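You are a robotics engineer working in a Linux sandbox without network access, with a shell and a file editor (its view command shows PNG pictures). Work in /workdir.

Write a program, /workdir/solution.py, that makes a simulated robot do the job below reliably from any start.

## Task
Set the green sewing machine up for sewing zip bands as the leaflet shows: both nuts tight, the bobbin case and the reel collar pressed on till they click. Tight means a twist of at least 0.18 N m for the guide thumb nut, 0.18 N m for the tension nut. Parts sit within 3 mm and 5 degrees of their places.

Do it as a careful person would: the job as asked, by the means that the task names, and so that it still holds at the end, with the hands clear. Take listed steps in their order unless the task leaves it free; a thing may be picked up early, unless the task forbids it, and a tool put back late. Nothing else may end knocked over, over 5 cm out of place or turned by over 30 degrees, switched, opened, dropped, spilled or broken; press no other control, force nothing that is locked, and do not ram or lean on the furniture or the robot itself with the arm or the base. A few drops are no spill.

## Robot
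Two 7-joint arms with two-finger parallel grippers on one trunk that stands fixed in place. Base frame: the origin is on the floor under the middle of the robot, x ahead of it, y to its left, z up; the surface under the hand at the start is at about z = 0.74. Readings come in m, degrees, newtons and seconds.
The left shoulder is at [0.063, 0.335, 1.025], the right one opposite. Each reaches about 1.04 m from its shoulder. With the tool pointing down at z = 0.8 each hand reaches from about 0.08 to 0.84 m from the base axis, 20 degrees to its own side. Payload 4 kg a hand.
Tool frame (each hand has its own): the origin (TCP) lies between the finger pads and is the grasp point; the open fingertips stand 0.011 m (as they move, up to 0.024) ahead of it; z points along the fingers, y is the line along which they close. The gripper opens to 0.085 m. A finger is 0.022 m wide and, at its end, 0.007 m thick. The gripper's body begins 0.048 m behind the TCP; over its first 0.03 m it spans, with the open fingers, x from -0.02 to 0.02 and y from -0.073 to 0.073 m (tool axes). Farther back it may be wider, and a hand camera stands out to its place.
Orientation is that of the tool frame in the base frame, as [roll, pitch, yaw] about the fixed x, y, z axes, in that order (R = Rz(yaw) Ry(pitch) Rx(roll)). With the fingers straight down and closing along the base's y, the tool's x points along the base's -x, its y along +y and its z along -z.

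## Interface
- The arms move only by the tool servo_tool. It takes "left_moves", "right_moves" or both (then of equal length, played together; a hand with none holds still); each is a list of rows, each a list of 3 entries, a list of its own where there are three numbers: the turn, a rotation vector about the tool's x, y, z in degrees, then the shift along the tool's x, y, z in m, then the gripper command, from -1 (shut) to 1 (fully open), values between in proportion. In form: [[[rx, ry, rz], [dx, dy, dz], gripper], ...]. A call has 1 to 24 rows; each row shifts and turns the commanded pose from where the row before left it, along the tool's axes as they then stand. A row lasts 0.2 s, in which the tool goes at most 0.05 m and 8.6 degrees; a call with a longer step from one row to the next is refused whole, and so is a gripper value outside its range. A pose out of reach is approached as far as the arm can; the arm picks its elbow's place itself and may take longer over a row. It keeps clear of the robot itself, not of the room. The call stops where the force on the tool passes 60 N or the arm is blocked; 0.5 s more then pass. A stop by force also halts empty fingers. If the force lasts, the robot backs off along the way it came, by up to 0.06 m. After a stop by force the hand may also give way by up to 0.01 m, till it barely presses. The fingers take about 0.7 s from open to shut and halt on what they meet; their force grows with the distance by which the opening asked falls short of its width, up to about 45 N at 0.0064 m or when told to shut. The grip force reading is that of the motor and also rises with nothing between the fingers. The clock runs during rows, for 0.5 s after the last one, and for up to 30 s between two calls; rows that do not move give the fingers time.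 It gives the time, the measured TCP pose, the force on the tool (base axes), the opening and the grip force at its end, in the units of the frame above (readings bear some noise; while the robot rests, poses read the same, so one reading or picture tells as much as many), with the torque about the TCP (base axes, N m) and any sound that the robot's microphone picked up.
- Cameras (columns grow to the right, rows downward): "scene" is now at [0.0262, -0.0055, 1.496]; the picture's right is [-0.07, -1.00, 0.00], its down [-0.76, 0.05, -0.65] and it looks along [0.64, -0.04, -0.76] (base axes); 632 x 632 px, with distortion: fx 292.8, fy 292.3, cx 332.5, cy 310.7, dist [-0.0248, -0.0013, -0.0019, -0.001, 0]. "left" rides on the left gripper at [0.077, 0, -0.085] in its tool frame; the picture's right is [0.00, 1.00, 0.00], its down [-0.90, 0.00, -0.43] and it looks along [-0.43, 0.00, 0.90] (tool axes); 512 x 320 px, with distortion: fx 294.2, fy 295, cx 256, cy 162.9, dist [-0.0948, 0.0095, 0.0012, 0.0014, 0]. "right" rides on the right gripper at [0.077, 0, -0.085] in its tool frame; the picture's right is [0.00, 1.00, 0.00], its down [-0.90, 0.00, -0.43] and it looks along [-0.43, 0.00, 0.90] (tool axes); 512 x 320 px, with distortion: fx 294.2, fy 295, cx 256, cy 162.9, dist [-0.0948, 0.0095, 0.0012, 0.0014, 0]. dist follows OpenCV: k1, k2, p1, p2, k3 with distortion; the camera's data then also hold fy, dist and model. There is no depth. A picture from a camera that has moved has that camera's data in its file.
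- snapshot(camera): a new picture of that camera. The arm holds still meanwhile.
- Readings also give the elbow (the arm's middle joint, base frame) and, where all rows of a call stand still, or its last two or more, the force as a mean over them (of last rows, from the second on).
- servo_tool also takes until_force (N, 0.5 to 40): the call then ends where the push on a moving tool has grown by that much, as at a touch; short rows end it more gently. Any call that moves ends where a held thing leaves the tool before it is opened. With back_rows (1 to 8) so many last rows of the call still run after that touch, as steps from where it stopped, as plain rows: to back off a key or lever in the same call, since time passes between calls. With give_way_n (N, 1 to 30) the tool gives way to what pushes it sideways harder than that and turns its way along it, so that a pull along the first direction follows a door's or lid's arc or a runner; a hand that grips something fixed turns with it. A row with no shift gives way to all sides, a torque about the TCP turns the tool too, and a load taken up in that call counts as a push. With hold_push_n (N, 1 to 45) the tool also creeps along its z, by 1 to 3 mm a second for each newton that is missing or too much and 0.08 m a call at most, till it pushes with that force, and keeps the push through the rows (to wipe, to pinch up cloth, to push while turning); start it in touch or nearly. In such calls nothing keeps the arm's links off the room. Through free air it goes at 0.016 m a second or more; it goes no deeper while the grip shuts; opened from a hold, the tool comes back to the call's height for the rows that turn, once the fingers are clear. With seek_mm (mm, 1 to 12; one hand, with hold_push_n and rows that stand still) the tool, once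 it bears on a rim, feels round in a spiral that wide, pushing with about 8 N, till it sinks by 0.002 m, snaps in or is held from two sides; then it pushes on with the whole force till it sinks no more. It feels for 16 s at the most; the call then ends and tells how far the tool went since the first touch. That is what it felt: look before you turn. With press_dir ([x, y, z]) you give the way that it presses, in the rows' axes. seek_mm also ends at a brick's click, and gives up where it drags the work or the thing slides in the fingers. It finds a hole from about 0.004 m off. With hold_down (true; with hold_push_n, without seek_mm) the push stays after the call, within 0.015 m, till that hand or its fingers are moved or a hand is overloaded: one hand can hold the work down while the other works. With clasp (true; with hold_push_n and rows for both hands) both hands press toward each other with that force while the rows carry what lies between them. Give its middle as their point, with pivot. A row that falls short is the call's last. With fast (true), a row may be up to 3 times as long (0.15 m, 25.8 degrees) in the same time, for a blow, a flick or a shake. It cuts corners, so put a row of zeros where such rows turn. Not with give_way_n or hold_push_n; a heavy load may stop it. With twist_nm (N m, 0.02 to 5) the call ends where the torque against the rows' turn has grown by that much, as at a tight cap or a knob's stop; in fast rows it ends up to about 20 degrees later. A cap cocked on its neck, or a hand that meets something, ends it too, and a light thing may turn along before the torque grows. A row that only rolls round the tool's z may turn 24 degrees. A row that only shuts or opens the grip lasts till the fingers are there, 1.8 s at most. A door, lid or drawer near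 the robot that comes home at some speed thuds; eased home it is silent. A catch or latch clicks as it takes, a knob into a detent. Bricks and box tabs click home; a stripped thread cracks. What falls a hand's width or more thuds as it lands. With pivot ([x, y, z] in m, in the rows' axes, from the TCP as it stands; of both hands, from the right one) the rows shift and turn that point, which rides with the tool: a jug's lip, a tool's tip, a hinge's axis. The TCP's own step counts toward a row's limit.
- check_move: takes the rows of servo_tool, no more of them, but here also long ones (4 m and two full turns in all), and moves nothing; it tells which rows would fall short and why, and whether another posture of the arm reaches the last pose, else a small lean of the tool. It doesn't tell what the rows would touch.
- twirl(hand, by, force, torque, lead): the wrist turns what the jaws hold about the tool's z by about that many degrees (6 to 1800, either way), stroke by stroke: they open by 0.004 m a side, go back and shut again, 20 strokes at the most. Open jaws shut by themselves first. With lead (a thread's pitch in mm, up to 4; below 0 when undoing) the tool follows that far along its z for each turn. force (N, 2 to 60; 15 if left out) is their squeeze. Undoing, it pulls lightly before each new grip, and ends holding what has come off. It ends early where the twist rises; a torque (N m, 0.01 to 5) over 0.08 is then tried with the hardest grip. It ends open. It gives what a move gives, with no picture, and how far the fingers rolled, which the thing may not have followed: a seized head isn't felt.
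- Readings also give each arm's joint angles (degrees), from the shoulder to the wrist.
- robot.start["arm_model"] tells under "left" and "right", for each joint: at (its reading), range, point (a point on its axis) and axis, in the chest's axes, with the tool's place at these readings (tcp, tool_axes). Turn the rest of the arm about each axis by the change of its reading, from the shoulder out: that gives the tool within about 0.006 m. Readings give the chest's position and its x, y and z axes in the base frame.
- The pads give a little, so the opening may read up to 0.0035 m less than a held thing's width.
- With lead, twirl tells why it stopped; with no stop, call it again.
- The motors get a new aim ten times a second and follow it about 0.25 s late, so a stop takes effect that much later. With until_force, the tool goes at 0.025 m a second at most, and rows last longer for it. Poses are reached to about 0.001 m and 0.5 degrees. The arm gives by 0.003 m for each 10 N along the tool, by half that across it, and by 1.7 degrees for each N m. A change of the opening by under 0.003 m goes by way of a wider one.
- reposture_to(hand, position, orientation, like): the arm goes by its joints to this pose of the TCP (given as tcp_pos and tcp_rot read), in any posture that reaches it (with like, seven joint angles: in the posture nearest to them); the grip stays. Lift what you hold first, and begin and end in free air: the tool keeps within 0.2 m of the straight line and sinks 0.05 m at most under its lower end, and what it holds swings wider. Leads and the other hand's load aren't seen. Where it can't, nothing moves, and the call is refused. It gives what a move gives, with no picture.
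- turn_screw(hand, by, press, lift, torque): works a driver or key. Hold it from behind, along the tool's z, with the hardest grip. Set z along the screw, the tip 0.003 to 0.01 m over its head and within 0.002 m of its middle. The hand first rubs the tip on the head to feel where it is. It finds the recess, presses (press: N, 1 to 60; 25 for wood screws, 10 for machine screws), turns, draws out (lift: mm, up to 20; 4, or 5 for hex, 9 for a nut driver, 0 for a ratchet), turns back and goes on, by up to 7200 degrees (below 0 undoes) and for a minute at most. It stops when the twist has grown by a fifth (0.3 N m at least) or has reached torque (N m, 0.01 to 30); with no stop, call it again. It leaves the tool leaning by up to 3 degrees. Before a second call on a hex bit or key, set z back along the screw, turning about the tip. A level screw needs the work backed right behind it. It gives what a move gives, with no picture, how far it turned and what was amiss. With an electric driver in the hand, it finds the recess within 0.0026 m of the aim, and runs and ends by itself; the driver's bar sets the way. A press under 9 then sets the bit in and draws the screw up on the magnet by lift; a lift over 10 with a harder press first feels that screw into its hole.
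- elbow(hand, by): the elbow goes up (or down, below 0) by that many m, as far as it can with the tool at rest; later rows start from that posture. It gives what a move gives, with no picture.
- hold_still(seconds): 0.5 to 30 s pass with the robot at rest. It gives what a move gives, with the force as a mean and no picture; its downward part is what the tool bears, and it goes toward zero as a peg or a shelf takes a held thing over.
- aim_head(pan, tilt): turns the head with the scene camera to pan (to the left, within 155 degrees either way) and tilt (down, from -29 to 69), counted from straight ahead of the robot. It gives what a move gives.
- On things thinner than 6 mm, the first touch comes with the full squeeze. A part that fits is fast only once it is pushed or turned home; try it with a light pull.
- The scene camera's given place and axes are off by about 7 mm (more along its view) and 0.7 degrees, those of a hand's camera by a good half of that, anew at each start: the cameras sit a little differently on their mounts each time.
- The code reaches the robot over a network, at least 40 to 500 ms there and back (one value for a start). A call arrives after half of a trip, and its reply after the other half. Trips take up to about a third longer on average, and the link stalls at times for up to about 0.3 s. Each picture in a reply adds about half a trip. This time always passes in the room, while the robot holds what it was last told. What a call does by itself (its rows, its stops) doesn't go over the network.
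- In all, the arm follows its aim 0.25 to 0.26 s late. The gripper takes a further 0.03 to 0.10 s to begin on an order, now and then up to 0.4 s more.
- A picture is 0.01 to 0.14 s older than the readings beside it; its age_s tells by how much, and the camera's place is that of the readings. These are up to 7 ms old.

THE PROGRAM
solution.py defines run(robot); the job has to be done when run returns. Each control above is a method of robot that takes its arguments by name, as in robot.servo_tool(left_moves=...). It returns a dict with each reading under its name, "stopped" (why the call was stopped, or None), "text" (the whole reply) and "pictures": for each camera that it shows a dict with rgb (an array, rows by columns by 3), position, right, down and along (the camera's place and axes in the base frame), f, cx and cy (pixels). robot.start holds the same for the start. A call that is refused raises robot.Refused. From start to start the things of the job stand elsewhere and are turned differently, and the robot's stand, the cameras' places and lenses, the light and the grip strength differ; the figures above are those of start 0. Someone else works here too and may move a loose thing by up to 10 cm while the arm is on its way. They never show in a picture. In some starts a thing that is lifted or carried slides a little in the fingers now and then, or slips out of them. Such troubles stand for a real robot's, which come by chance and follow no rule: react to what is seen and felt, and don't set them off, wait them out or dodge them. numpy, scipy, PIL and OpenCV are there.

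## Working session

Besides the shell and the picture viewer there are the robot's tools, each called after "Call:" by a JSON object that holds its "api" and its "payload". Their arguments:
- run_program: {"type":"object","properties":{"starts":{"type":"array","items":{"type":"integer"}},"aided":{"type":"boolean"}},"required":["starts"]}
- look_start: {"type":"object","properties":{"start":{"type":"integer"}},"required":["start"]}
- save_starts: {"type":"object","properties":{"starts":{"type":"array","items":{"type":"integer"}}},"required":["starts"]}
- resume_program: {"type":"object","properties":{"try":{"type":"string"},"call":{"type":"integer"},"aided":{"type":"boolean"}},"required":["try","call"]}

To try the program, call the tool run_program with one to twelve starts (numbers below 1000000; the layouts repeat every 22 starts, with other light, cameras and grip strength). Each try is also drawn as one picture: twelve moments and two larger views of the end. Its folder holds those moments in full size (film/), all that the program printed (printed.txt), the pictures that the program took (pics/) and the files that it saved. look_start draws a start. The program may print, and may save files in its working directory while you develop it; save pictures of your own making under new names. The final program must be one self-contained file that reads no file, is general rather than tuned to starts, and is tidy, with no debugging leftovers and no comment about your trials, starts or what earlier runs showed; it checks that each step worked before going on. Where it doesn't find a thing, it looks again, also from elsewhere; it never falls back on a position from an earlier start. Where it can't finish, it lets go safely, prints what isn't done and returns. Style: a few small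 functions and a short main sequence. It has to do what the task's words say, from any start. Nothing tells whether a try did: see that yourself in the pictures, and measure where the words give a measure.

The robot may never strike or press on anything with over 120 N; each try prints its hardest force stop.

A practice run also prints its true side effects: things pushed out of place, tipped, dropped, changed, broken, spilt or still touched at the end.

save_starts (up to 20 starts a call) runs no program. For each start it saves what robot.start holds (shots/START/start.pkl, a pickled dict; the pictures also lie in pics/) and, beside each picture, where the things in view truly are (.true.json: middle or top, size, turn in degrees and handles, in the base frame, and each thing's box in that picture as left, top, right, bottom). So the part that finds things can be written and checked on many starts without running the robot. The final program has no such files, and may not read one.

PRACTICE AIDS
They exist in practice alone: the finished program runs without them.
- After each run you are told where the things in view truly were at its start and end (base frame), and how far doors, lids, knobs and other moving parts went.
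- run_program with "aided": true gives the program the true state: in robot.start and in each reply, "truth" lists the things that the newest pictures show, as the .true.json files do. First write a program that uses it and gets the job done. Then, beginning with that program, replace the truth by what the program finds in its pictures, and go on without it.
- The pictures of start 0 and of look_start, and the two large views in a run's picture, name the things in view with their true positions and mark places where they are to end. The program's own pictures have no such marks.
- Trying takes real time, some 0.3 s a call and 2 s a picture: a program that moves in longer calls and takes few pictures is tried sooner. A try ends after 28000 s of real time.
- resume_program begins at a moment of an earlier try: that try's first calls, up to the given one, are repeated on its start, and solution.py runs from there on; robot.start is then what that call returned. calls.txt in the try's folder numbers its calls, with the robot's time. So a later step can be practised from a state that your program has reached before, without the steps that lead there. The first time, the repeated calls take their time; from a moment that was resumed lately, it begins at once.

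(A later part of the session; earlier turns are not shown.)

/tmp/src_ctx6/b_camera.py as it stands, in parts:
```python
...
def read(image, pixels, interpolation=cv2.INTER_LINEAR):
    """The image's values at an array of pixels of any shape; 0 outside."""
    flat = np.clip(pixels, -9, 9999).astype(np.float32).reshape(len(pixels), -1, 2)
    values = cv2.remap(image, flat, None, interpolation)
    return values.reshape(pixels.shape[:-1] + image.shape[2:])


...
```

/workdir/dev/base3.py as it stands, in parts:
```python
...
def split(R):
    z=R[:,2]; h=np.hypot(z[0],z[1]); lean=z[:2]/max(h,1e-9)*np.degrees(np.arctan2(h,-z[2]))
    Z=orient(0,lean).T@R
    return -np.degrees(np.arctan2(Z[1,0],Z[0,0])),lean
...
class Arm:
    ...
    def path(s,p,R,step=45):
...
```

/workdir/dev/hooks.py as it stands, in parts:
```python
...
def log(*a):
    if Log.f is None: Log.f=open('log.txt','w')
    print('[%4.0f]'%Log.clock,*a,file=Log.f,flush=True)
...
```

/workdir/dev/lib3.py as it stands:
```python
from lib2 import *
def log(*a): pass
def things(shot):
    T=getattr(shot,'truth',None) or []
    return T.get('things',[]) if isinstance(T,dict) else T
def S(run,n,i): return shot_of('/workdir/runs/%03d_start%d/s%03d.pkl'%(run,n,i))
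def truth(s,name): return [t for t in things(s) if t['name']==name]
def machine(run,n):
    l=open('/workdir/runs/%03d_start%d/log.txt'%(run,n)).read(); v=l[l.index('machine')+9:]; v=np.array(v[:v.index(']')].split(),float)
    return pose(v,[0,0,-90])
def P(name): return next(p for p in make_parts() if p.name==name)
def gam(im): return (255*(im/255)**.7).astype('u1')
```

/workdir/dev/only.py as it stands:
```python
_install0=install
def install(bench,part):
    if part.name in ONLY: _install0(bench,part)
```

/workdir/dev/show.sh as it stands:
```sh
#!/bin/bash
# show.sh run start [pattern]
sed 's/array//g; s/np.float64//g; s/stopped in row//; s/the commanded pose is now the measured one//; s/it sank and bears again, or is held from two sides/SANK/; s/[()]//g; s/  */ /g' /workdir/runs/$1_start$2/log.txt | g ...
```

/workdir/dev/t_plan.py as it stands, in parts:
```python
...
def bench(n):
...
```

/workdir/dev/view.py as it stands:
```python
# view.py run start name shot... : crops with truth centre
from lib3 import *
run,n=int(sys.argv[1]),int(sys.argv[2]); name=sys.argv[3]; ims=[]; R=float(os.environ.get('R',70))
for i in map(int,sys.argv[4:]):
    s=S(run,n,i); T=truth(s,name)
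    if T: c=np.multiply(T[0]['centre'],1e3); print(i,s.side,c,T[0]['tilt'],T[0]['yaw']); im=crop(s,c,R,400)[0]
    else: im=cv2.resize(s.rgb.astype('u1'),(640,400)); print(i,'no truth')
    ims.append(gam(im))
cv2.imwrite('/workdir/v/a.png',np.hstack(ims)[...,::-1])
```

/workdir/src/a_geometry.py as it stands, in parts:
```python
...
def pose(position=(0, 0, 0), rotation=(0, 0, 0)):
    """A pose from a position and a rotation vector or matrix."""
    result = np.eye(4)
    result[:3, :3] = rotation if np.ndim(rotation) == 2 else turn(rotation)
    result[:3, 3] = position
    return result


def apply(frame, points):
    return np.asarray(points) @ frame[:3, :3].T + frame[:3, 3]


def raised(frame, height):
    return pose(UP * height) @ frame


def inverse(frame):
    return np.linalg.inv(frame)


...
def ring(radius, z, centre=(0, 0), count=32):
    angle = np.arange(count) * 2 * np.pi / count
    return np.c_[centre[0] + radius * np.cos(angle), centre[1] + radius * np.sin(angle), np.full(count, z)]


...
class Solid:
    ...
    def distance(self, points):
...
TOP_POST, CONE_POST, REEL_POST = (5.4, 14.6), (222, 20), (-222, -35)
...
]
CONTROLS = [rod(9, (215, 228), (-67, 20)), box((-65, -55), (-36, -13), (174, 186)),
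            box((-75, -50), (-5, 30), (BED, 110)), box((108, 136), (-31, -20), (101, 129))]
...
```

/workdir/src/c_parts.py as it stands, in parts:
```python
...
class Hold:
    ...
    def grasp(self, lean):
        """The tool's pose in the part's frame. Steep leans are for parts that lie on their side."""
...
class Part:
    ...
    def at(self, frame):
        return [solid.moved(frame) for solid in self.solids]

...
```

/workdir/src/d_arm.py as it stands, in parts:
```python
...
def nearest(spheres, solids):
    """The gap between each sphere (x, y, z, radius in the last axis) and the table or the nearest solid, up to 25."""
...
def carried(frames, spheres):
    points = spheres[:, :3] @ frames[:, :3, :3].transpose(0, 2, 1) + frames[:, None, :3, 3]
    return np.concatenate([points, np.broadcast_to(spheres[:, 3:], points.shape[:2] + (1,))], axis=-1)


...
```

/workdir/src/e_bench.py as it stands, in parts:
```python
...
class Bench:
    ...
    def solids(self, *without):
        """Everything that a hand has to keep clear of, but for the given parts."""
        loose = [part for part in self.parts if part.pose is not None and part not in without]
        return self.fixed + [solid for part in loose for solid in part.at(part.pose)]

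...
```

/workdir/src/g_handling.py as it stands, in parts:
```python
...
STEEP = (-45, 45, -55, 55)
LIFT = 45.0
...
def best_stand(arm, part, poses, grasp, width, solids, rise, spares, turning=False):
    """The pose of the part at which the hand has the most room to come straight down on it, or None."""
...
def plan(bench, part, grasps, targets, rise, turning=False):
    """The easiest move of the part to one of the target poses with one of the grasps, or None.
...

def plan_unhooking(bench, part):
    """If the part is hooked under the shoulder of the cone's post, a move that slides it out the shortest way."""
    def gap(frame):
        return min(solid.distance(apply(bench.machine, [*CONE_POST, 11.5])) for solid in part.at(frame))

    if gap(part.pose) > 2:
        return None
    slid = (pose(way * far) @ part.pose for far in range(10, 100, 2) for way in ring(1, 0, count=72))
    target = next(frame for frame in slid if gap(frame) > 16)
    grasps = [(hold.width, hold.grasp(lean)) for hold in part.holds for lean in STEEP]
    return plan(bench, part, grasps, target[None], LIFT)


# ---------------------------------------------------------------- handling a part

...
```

View /workdir/v/a.png

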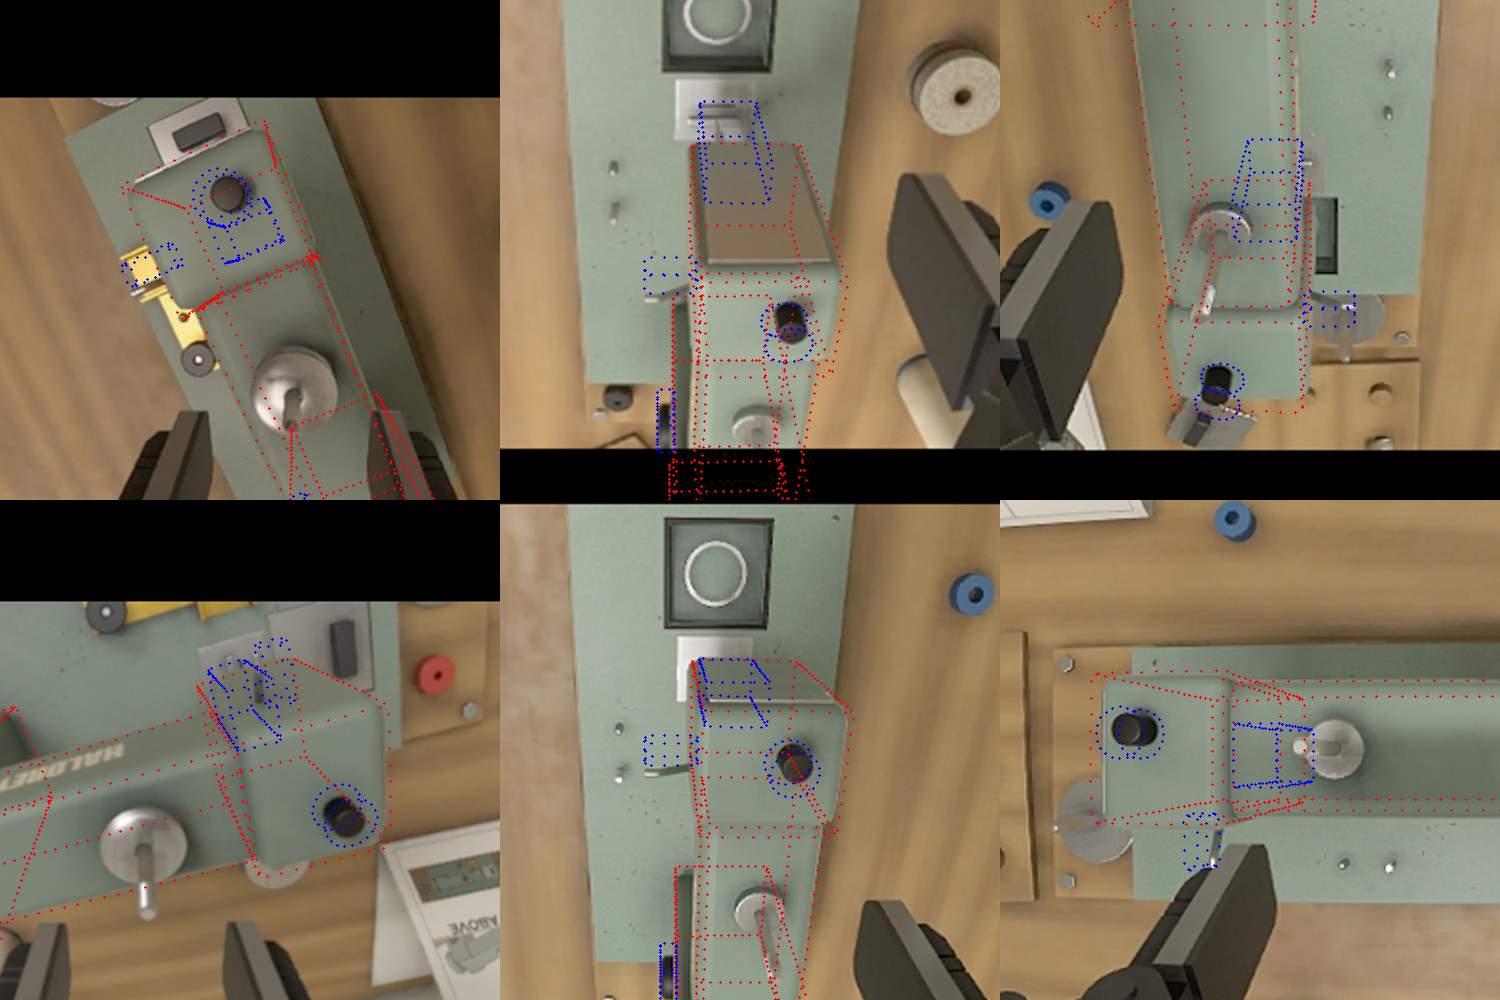

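```bash
cd /workdir && sed -i 's/box((-65, -55), (-36, -13), (174, 186))/box((-62, -48), (-36, -13), (172, 190))/' src/a_geometry.py && cat > /tmp/t12.py <<'EOF'
import sys; sys.path.insert(0,'/workdir/dev')
from t_plan import *
b=bench(2); part=b.parts[3]
def gap(frame): return min(solid.distance(apply(b.machine, [*CONE_POST, 11.5])) for solid in part.at(frame))
print(gap(part.pose)); slid = (pose(way * far) @ part.pose for far in range(10, 100, 2) for way in ring(1, 0, count=72))
target = next(frame for frame in slid if gap(frame) > 14); print(inverse(part.pose)@target)
for arm in b.arms:
  for h in part.holds:
    for lean in STEEP+h.leans:
        g=h.grasp(lean); s=best_stand(arm,part,part.pose[None],g,h.width,b.solids(part),45,(16,9)); t=best_stand(arm,part,target[None],g,h.width,b.solids(part),45,(10,5))
        if s or t: print(arm.side,h.width,h.yaw,lean,s and round(s.cost,1),t and round(t.cost,1))
EOF
python /tmp/t12.py
```

```text
-0.999601308530714
[[  1.    0.    0.   -9.1]
 [ -0.    1.    0.  -26.5]
 [  0.    0.    1.    0. ]
 [  0.    0.    0.    1. ]]
right 37.2 90 45 3.0 None
right 37.2 270 -45 3.0 None
right 37.2 270 -18 5.8 None
right 37.2 270 -25 1.8 None
right 37.2 270 -32 0.7 None
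right 43.6 180 -45 3.6 None
```

```bash
cd /workdir && python - <<'EOF'
s=open('src/g_handling.py').read(); a=s.index('def plan_unhooking'); b=s.index('# ---------------------------------------------------------------- handling a part')
s=s[:a]+'''def plan_unhooking(bench, part):
    """If the part is hooked under the shoulder of the cone's post, a move that slides it out sideways."""
    shoulder = apply(inverse(part.pose) @ bench.machine, [*CONE_POST, 11.5])
    if part.round or min(solid.distance(shoulder) for solid in part.solids) > 2:
        return None
    slid = part.pose @ np.array([pose([0, shoulder[1] + side * (part.radius + 14), 0]) for side in (1, -1)])
    free = nearest(carried(raised(slid, 3), part.spheres), bench.body).min(1) > 0
    grasps = [(hold.width, hold.grasp(lean)) for hold in part.holds if hold.true for lean in hold.leans + STEEP]
    return plan(bench, part, grasps, slid[free], LIFT)


'''+s[b:]
open('src/g_handling.py','w').write(s)
EOF
cat > /tmp/t12.py <<'EOF'
import sys; sys.path.insert(0,'/workdir/dev')
from t_plan import *
b=bench(2); part=b.parts[3]
m=plan_unhooking(b,part); print(m and (m.arm.side,m.width,m.grasp[2,0],m.source,m.target))
EOF
python /tmp/t12.py
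```

```text
('right', 37.2, np.float64(-0.42261826174069944), Stand(pose=array([[  -0.9,    0.5,    0. ,  622.3],
       [  -0.5,   -0.9,   -0. , -210. ],
       [  -0. ,    0. ,    1. ,  750. ],
       [   0. ,    0. ,    0. ,    1. ]]), opening=53.2, rise=45.0, cost=np.float64(1.8023647910242664), stroke=np.float64(0.0)), Stand(pose=array([[  -0.9,    0.5,    0. ,  644.4],
       [  -0.5,   -0.9,    0. , -249.7],
       [   0. ,    0. ,    1. ,  750. ],
       [   0. ,    0. ,    0. ,    1. ]]), opening=47.2, rise=45.0, cost=np.float64(0.0), stroke=np.float64(0.0)))
```

```bash
cd /workdir && dev/show.sh 037 4 . | awk -F'[][]' '$2>1110 && $2<1760' | cut -c1-150; echo; dev/show.sh 037 8 . | awk -F'[][]' '$2>380 && $2<1060' | sed -n '/thumb/,$p' | cut -c1-150
```

```text
[1122] inspect tension nut [748. 339. 749.] -> [747.6, 338.8, 748. ], 0, 'sure 0.82', 'shots', 72, 'true', [0.4, 0.2, 0. ], 0, None
[1122] MOVE fit tension nut left w 27.6 lean 25 tilt 0 [745, 335, 780, 230, 16, 19] 16 0.0 0.0 -> [648, -37, 1015, 205, 23, 10] 10 7.5 120.0
[1135] hover tension nut support 0.75 [ 0.6 0.2 -0. ]
[1143] gripped off [ 0.2 0.4 -0.4] opening -0.4 [-0. 0.1 0.1]
[1154] in hand tension nut shot 75 support 0.57 [0.3 0.2 0. ] tilt 0.5 true [ 0.7, -0.3, -0.2], 0, None
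[1157] lowered short 5.3 [-1.7 0.7 -0.4] 
[1176] sought short -1.9 [0.2 0.3] None 
[1176] lowered short -1.9 [-5. -7.2 5.5] 
[1455] TROUBLE tension nut it does not get tight
[1465] inspect tension nut [657. -26. 980.] -> None
[1600] inspect tension nut [663. -5. 959.] -> None
[1600] inspect tension nut [642. 98. 758.] -> None
[1618] inspect tension nut [652. -35. 983.] -> [651.8, -34.5, 987.3], 0, 'sure 0.81', 'shots', 100, 'true', [ 0.2, -0.5, 0.7], 0, None
[1629] inspect tension nut [652. -35. 987.] -> [651.9, -34.4, 988.4], 0, 'sure 0.76', 'shots', 102, 'true', [ 0.1, -0.6, -0.4], 0, None
[1629] MOVE fit tension nut right w 27.6 lean 25 tilt 0 [652, -39, 1020, 275, -2, 25] 10 6.2 150.0 -> [652, -39, 1020, 275, -2, 25] 10 6.2 150.0
[1637] hover tension nut support 0.72 [-0.3 -0.3 -0. ]
[1644] gripped off [ 0.3 0.2 -0.3] opening 0.3 [-0.5 -0.3 0.2]
[1644] lowered short -0.6 [-0.5 -0.3 0.2] 

[ 514] inspect guide thumb nut [ 547. -299. 751.] -> [ 546.5, -299.2, 750. ], 0, 'sure 0.74', 'shots', 48, 'true', [0.4, 0.2, 0. ], 0, None
[ 514] MOVE fit guide thumb nut left w 25.6 lean -25 tilt 0 [542, -298, 782, -20, 23, -9] 16 2.8 0.0 -> [524, -88, 812, 55, 14, 21] 10 14.6 70.0
[ 539] hover guide thumb nut support 0.74 [ 0.9 -0. 0. ]
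[ 546] gripped off [ 0.3 0.5 -0.1] opening 0.7 [ 0.3 -0.1 0.3]
[ 557] in hand guide thumb nut shot 51 support 0.52 [-1.1 -0. -0.1] tilt 0.3 true [-0. , -0.2, -0.1], 0, None
[ 559] lowered short -0.2 [-0.3 -0.4 0.6] 
[ 812] twists [11] 1 at 2382 
[ 829] twists [11 30] 2 at 2525 
[ 846] twists [11 30 22] 3 at 2667 
[ 856] twists [11 30 22 32] 4 at 2739 
[ 956] TROUBLE guide thumb nut it does not get tight
[ 978] inspect guide thumb nut [527. -85. 781.] -> [527.2, -84. , 780.7], 0, 'sure 0.59', 'shots', 52, 'true', [-0.2, -0. , 0.3], 0, None
[ 978] MOVE fit guide thumb nut left w 25.6 lean -18 tilt 0 [526, -85, 812, 45, 13, 13] 10 13.3 70.0 -> [526, -85, 812, 45, 13, 13] 10 13.3 70.0
[ 996] hover guide thumb nut support 0.65 [0.9 1. 0. ]
[1001] gripped off [0.1 0.3 0.2] opening -0.6 [0.1 0. 0.3]
[1001] lowered short -6.3 [0.1 0. 0.3] 
[1007] twists [34 33 39] 3 at 9 
[1012] seated guide thumb nut support 0.62 [0.4 0.3 1. ] tilt 0.2 true [0.1, 0.2, 0.3], 0, None
[1032] inspect tension disc [ 452. -407. 757.] -> [ 451.6, -407.6, 756. ], 0, 'sure 0.79', 'shots', 56, 'true', [ 0.4, 0.6, -0.4], 0, None
[1032] MOVE fit tension disc right w 32 lean -6 tilt 0 [452, -408, 781, 130, -4, 5] 16 0.2 0.0 -> [601, -86, 976, 75, 2, 6] 10 0.0 0.0
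[1044] hover tension disc support 0.68 [-0.1 0.7 -0. ]
[1051] gripped off [-0.6 -0.1 0.2] opening -0.4 [ 0.2 -0.1 -0.2]
```

```bash
cd /workdir && python - <<'EOF'
import glob,re
rows={}
for f in sorted(glob.glob('runs/03[147]_*/log.txt')):
    cur=None
    for l in open(f):
        if 'MOVE' in l:
            k=re.search(r'MOVE (\w+) (.*?) (left|right).*lean (-?\d+)',l); cur=[f[5:8]+'_'+f.split('start')[1][:-8],'l'+k[4]]; 
            if k[1]=='fit': rows.setdefault(k[2],[]).append(cur)
        k=re.search(r'(lowered|sought) short (-?[\d.]+) \[(.*?)\](.*)',l)
        if k: cur.append(('L' if k[1]=='lowered' else 'S' if 'sank' in l else 'N')+k[2]+('' if k[1]=='lowered' else '('+','.join(k[3].split())+')'))
for name,R in rows.items():
    X=[r for r in R if len(r)>3]; print(name,len(R),len(X))
    if name!='bobbin case':
        for r in X: print('    ',' '.join(r)[:130])
EOF
```

```text
bobbin case 31 5
large bobbin 24 2
     031_21 l-18 S-0.5(-0.4,0.3) N-0.1(0.9,-0.5) S-0.7(-0.9,-1.1)
     031_7 l-18 N-0.1(0.9,1.1) N0.0(0.7,1.4)
bay cover plate 25 10
     034_12 l-12 L4.6 S1.7(-0.5,0.2) L1.7 N0.1(-0.1,-0.5) L0.1
     034_18 l-32 L2.8 S-0.8(-0.,-1.7) L-0.8
     034_19 l-12 L3.3 S0.8(-0.4,-0.2) L0.8
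     034_20 l-12 L3.0 S-0.0(-0.4,0.3) L-0.0
     034_6 l-12 L3.1 S-0.4(-0.1,-1.) L-0.4
     037_14 l-12 L6.0 S1.4(-0.7,-0.8) L1.4 N0.1(0.,0.2) L0.1
     037_15 l-12 L2.5 N-1.9(-0.2,0.1) L-1.9
     037_17 l-12 L2.6 N-0.8(0.3,-0.5) L-0.8
     037_3 l-12 L3.4 S1.1(-0.4,-0.7) L1.1
     037_4 l-32 L3.0 S-1.3(0.3,0.3) L-1.3
zip guide 25 9
     034_12 l-25 L12.7 S-0.0(0.6,0.9) L-0.0
     034_6 l-32 L18.5 N-0.3(1.,1.5) L-0.3
     037_1 l-25 L4.0 N1.6(-0.2,1.5) L1.6
     037_11 l-25 L18.6 N-0.4(-0.4,1.3) L-0.4
     037_13 l-25 L9.5 S0.2(0.3,0.4) L0.2
     037_14 l-32 L21.7 S10.2(0.3,-0.6) L10.0 N6.8(-1.4,0.3) L6.9 S6.6(-1.,0.8) L6.6 N5.0(-0.7,1.1)
     037_4 l-25 L8.3 S-0.3(0.7,1.5) L-0.3
     037_8 l-25 L19.4 S-0.3(0.7,1.) L-0.3
     037_9 l-25 L19.6 S11.1(-0.2,-4.9) L11.0 N7.0(-1.8,0.7) L7.1 N5.2(-3.5,0.4) L5.1 N3.8(-3.9,0.1)
guide thumb nut 23 5
     034_19 l-12 L6.9 S-0.7(0.9,-0.1) L-0.7
     037_13 l-12 L7.4 N-3.6(1.5,0.1) L-3.6
     037_14 l-18 L7.3 S0.2(-1.,-0.3) L0.2
     037_17 l-18 L7.5 N-1.2(0.5,0.2) L-1.2
     037_3 l-12 L8.0 N-1.3(1.,0.9) L-1.3
tension disc 43 4
     031_7 l0 N1.5(-0.6,0.3) N1.5(0.5,1.4) S1.3(-0.4,0.5)
     034_12 l-12 L11.4 N-0.6(-0.3,0.8) L-0.6
     037_13 l0 L36.3 S-0.1(0.6,-0.4) L-0.1
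     037_17 l-6 L34.1 N-0.3(1.3,1.2) L-0.3
tension spring 24 0
tension nut 21 5
     034_18 l32 L5.2 S-0.2(-0.4,0.2) L-0.2
     034_6 l12 L5.7 S-0.4(-0.1,0.1) L-0.4
     037_13 l18 L5.4 S-1.2(0.4,0.4) L-1.2
     037_14 l-6 L6.3 N-1.4(0.8,0.2) L-1.4
     037_4 l25 L5.3 N-1.9(0.2,0.3) L-1.9
cone dish 19 4
     034_18 l-12 L62.7 N1.0(-1.2,-0.5) L1.0
     037_13 l-12 L68.4 S-0.3(0.1,-0.6) L-0.3
     037_17 l-12 L59.1 N0.6(-0.4,0.7) L0.6
     037_4 l-12 L48.7 N-0.7(-0.3,-0.9) L-0.7
small thread cone 21 0
zip reel 19 2
     034_19 l0 L8.5 N0.1(-0.4,0.6) L0.1
     037_17 l12 L29.3 N-0.0(1.,1.7) L-0.0
reel collar 20 0
```

```bash
cd /workdir && python - <<'EOF'
import glob,re,numpy as np
np.set_printoptions(precision=1,suppress=True)
H={};Z={};L={}
for f in sorted(glob.glob('runs/03[47]_*/log.txt')):
    for l in open(f):
        l=l.replace('array','').replace('np.float64','')
        k=re.search(r"in hand (.*) shot.*true \(\(\[(.*?)\]\), (\d+)",l)
        if k: H.setdefault(k[1],[]).append([float(x) for x in k[2].split(',')]+[int(k[3])])
        k=re.search(r"seated (.*) support.*true \(\(\[(.*?)\]\), (\d+)",l)
        if k: Z.setdefault(k[1],[]).append([float(x) for x in k[2].split(',')])
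for n in H: h=np.array(H[n]); z=np.array(Z.get(n,[[0,0,0]])); print('%-18s'%n,len(h),'hand',np.median(h,0),h.std(0),abs(h).max(0),' seat',z.mean(0),z.std(0))
EOF
dev/show.sh 037 11 . | sed -n '2,8p'; dev/show.sh 037 17 . | awk -F'[][]' '$2>1320 && $2<1440' | cut -c1-150
```

```text
bobbin case        25 hand [ 0.2  0.1 -0.1  0. ] [0.4 0.3 0.4 0.6] [1.2 0.6 1.  2. ]  seat [ 0.2 -0.1  0. ] [0.3 0.2 0.2]
large bobbin       20 hand [0.2 0.  0.  0. ] [0.4 0.2 0.3 0.5] [0.9 0.6 0.6 1. ]  seat [-0.1  0.1  0.4] [0.6 0.4 0. ]
bay cover plate    20 hand [ 0.6  0.  -0.3  0. ] [0.5 0.3 0.8 1.6] [1.3 0.5 1.4 5. ]  seat [ 0.1  0.1 -0.1] [0.5 0.5 0. ]
zip guide          21 hand [ 0.2 -0.6  0.   0. ] [0.6 0.3 1.3 0.5] [1.5 1.2 4.8 2. ]  seat [0.  0.3 0.4] [0.7 0.6 0. ]
guide thumb nut    18 hand [0.3 0.1 0.1 0. ] [0.4 0.4 0.4 0.3] [1.1 0.7 1.  1. ]  seat [ 0.1 -0.   0.3] [0.1 0.2 0. ]
tension disc       34 hand [ 0.5  0.  -0.2  1. ] [0.4 0.3 0.3 0.5] [1.1 0.8 1.1 2. ]  seat [ 0.3  0.3 -0.4] [0.5 0.5 0. ]
tension spring     16 hand [ 0.2  0.2 -0.4  0. ] [0.6 0.2 0.8 0.2] [1.5 0.6 2.5 1. ]  seat [ 0.2 -0.   0.4] [0.8 0.5 0. ]
tension nut        16 hand [0.6 0.1 0.1 0. ] [0.4 0.2 0.5 0.3] [1.1 0.5 1.3 1. ]  seat [0.5 0.3 0. ] [0.1 0.2 0. ]
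cone dish          16 hand [0.1 0.2 0.3 0. ] [0.6 0.3 0.4 0.5] [1.5 0.7 1.1 1. ]  seat [-0.1  0.1 -0.9] [0.6 0.6 0. ]
small thread cone  16 hand [ 0.2  0.1 -0.1  0. ] [0.4 0.3 0.3 0.2] [1.  0.6 0.7 1. ]  seat [ 0.2 -0.3  0. ] [0.5 0.7 0. ]
zip reel           16 hand [ 0.5  0.1 -0.3  0. ] [0.6 0.2 0.4 0.2] [1.7 0.4 0.8 1. ]  seat [-0.1  0.2  0. ] [0.5 0.8 0. ]
reel collar        16 hand [ 0.5 -0.1  0.   0. ] [0.5 0.3 0.8 0.4] [1.  0.5 2.7 1. ]  seat [ 0.2 -0.1 -0.6] [0.1 0.2 0. ]
[ 170] inspect bobbin case [662. 470. 740.] -> [661.8, 469.3, 740. ], 0, 'sure 0.73', 'shots', 20, 'true', [ 0.2, 0.7, -0.5], 0, None
[ 170] MOVE fit bobbin case left w 33.5 lean -12 tilt 0 [663, 469, 769, 180, -12, 0] 16 0.0 0.0 -> [641, 149, 787, 306, 7, -10] 10 5.7 0.0
[ 178] hover bobbin case support 0.75 [-0. 0.1 -0. ]
[ 186] TROUBLE bobbin case something is in the way of the fingers
[ 198] inspect bobbin case [662. 469. 740.] -> [661.8, 469.4, 740. ], 0, 'sure 0.76', 'shots', 23, 'true', [ 0.2, 0.6, -0.5], 0, None
[ 198] MOVE fit bobbin case left w 33.5 lean -12 tilt 0 [662, 470, 769, 220, -9, -8] 16 0.0 0.0 -> [641, 149, 787, 306, 7, -10] 10 5.7 0.0
[ 206] hover bobbin case support 0.75 [ 0.4 0.4 -0. ]
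[1336] inspect tension spring [674. 263. 740.] -> [673.6, 262.3, 740. ], 0, 'sure 0.43', 'shots', 66, 'true', [ 0.4, -0.3, 0.4], 0, None
[1336] MOVE fit tension spring left w 13.2 lean 6 tilt 0 [673, 262, 771, 180, 6, 0] 16 0.0 0.0 -> [601, -35, 996, 144, 5, -4] 10 1.0 0.0
[1346] hover tension spring support 0.44 [-0. -0.6 -0. ]
[1356] TROUBLE tension spring something is in the way of the fingers
[1367] inspect tension spring [674. 262. 740.] -> [673.9, 262.3, 740. ], 0, 'sure 0.46', 'shots', 69, 'true', [ 0.1, -0.3, 0.4], 0, None
[1367] MOVE fit tension spring left w 13.2 lean 6 tilt 0 [674, 262, 771, 220, 5, 4] 16 0.0 0.0 -> [601, -35, 996, 144, 5, -4] 10 1.0 0.0
[1377] hover tension spring support 0.41 [ 0. -0.1 -0. ]
[1386] TROUBLE tension spring something is in the way of the fingers
[1397] inspect tension spring [674. 262. 740.] -> [673.7, 261.3, 740. ], 0, 'sure 0.48', 'shots', 72, 'true', [0.2, 0.7, 0.4], 0, None
[1397] MOVE fit tension spring left w 13.2 lean 6 tilt 0 [674, 261, 771, 260, 1, 6] 16 0.0 0.0 -> [601, -35, 996, 144, 5, -4] 10 1.0 0.0
[1407] hover tension spring support 0.44 [ 0.6 0.6 -0. ]
[1414] gripped off [-0.2 -0.5 0.2] opening 0.1 [-0.3 0.1 1.3]
[1428] in hand tension spring shot 75 support 0.37 [-0. -0. -0.1] tilt 0.3 true [ 1.2, 0.3, -0.9], 0, None
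[1432] lowered short -0.1 [0.2 0.7 0.7] 
[1437] seated tension spring support 0.32 [-0.1 -0.8 -0.6] tilt 0.2 true [ 0.7, -0.5, 0.4], 0, None
```

```bash
cd /workdir && wc -l src/*.py dev/hooks.py && ls dev runs
```

```text
  213 src/a_geometry.py
  241 src/b_camera.py
  389 src/c_parts.py
  264 src/d_arm.py
  133 src/e_bench.py
  107 src/f_stock.py
  300 src/g_handling.py
  102 src/h_main.py
   64 dev/hooks.py
 1813 total
dev:
R.pkl
ba.py
base0.py
base1.py
base2.py
base3.py
build.py
cal.pkl
collect.py
data.py
drops.py
geo.pkl
geo.py
geo2.py
hooks.py
kin0.py
lib.py
lib2.py
lib3.py
meas.py
mon.sh
mont.py
only.py
show.sh
springs.py
sum.py
t0.py
t_avg.py
t_close.py
t_col.py
t_conf.py
t_crops.py
t_dims.py
t_find.py
t_gal.py
t_machine.py
t_one.py
t_plan.py
t_recal.py
t_rims.py
t_survey.py
truth.pkl
view.py
x1.py

runs:
003_start0
004_start0
005_start0
006_start0
007_start0
008_start0
009_start0
010_start0
011_start0
012_start0
013_start0
014_start0
015_start0
016_start0
017_start0
018_start0
019_start0
020_start0
021_start0
022_start0
023_start0
024_start0
025_start1
025_start2
026_start0
026_start10
026_start11
026_start3
026_start4
026_start5
026_start6
026_start7
026_start8
026_start9
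027_start12
027_start13
027_start14
027_start15
027_start16
027_start17
027_start18
027_start19
027_start20
027_start21
028_start0
028_start4
029_start1
029_start10
029_start11
029_start2
029_start3
029_start5
029_start6
029_start7
029_start8
029_start9
030_start12
030_start13
030_start14
030_start15
030_start16
030_start17
030_start18
030_start19
030_start20
030_start21
031_start0
031_start21
031_start7
032_start0
033_start0
034_start10
034_start12
034_start16
034_start18
034_start19
034_start20
034_start3
034_start6
035_start3
036_start3
037_start1
037_start11
037_start13
037_start14
037_start15
037_start17
037_start2
037_start3
037_start4
037_start5
037_start8
037_start9
038_start2
038_start24
```

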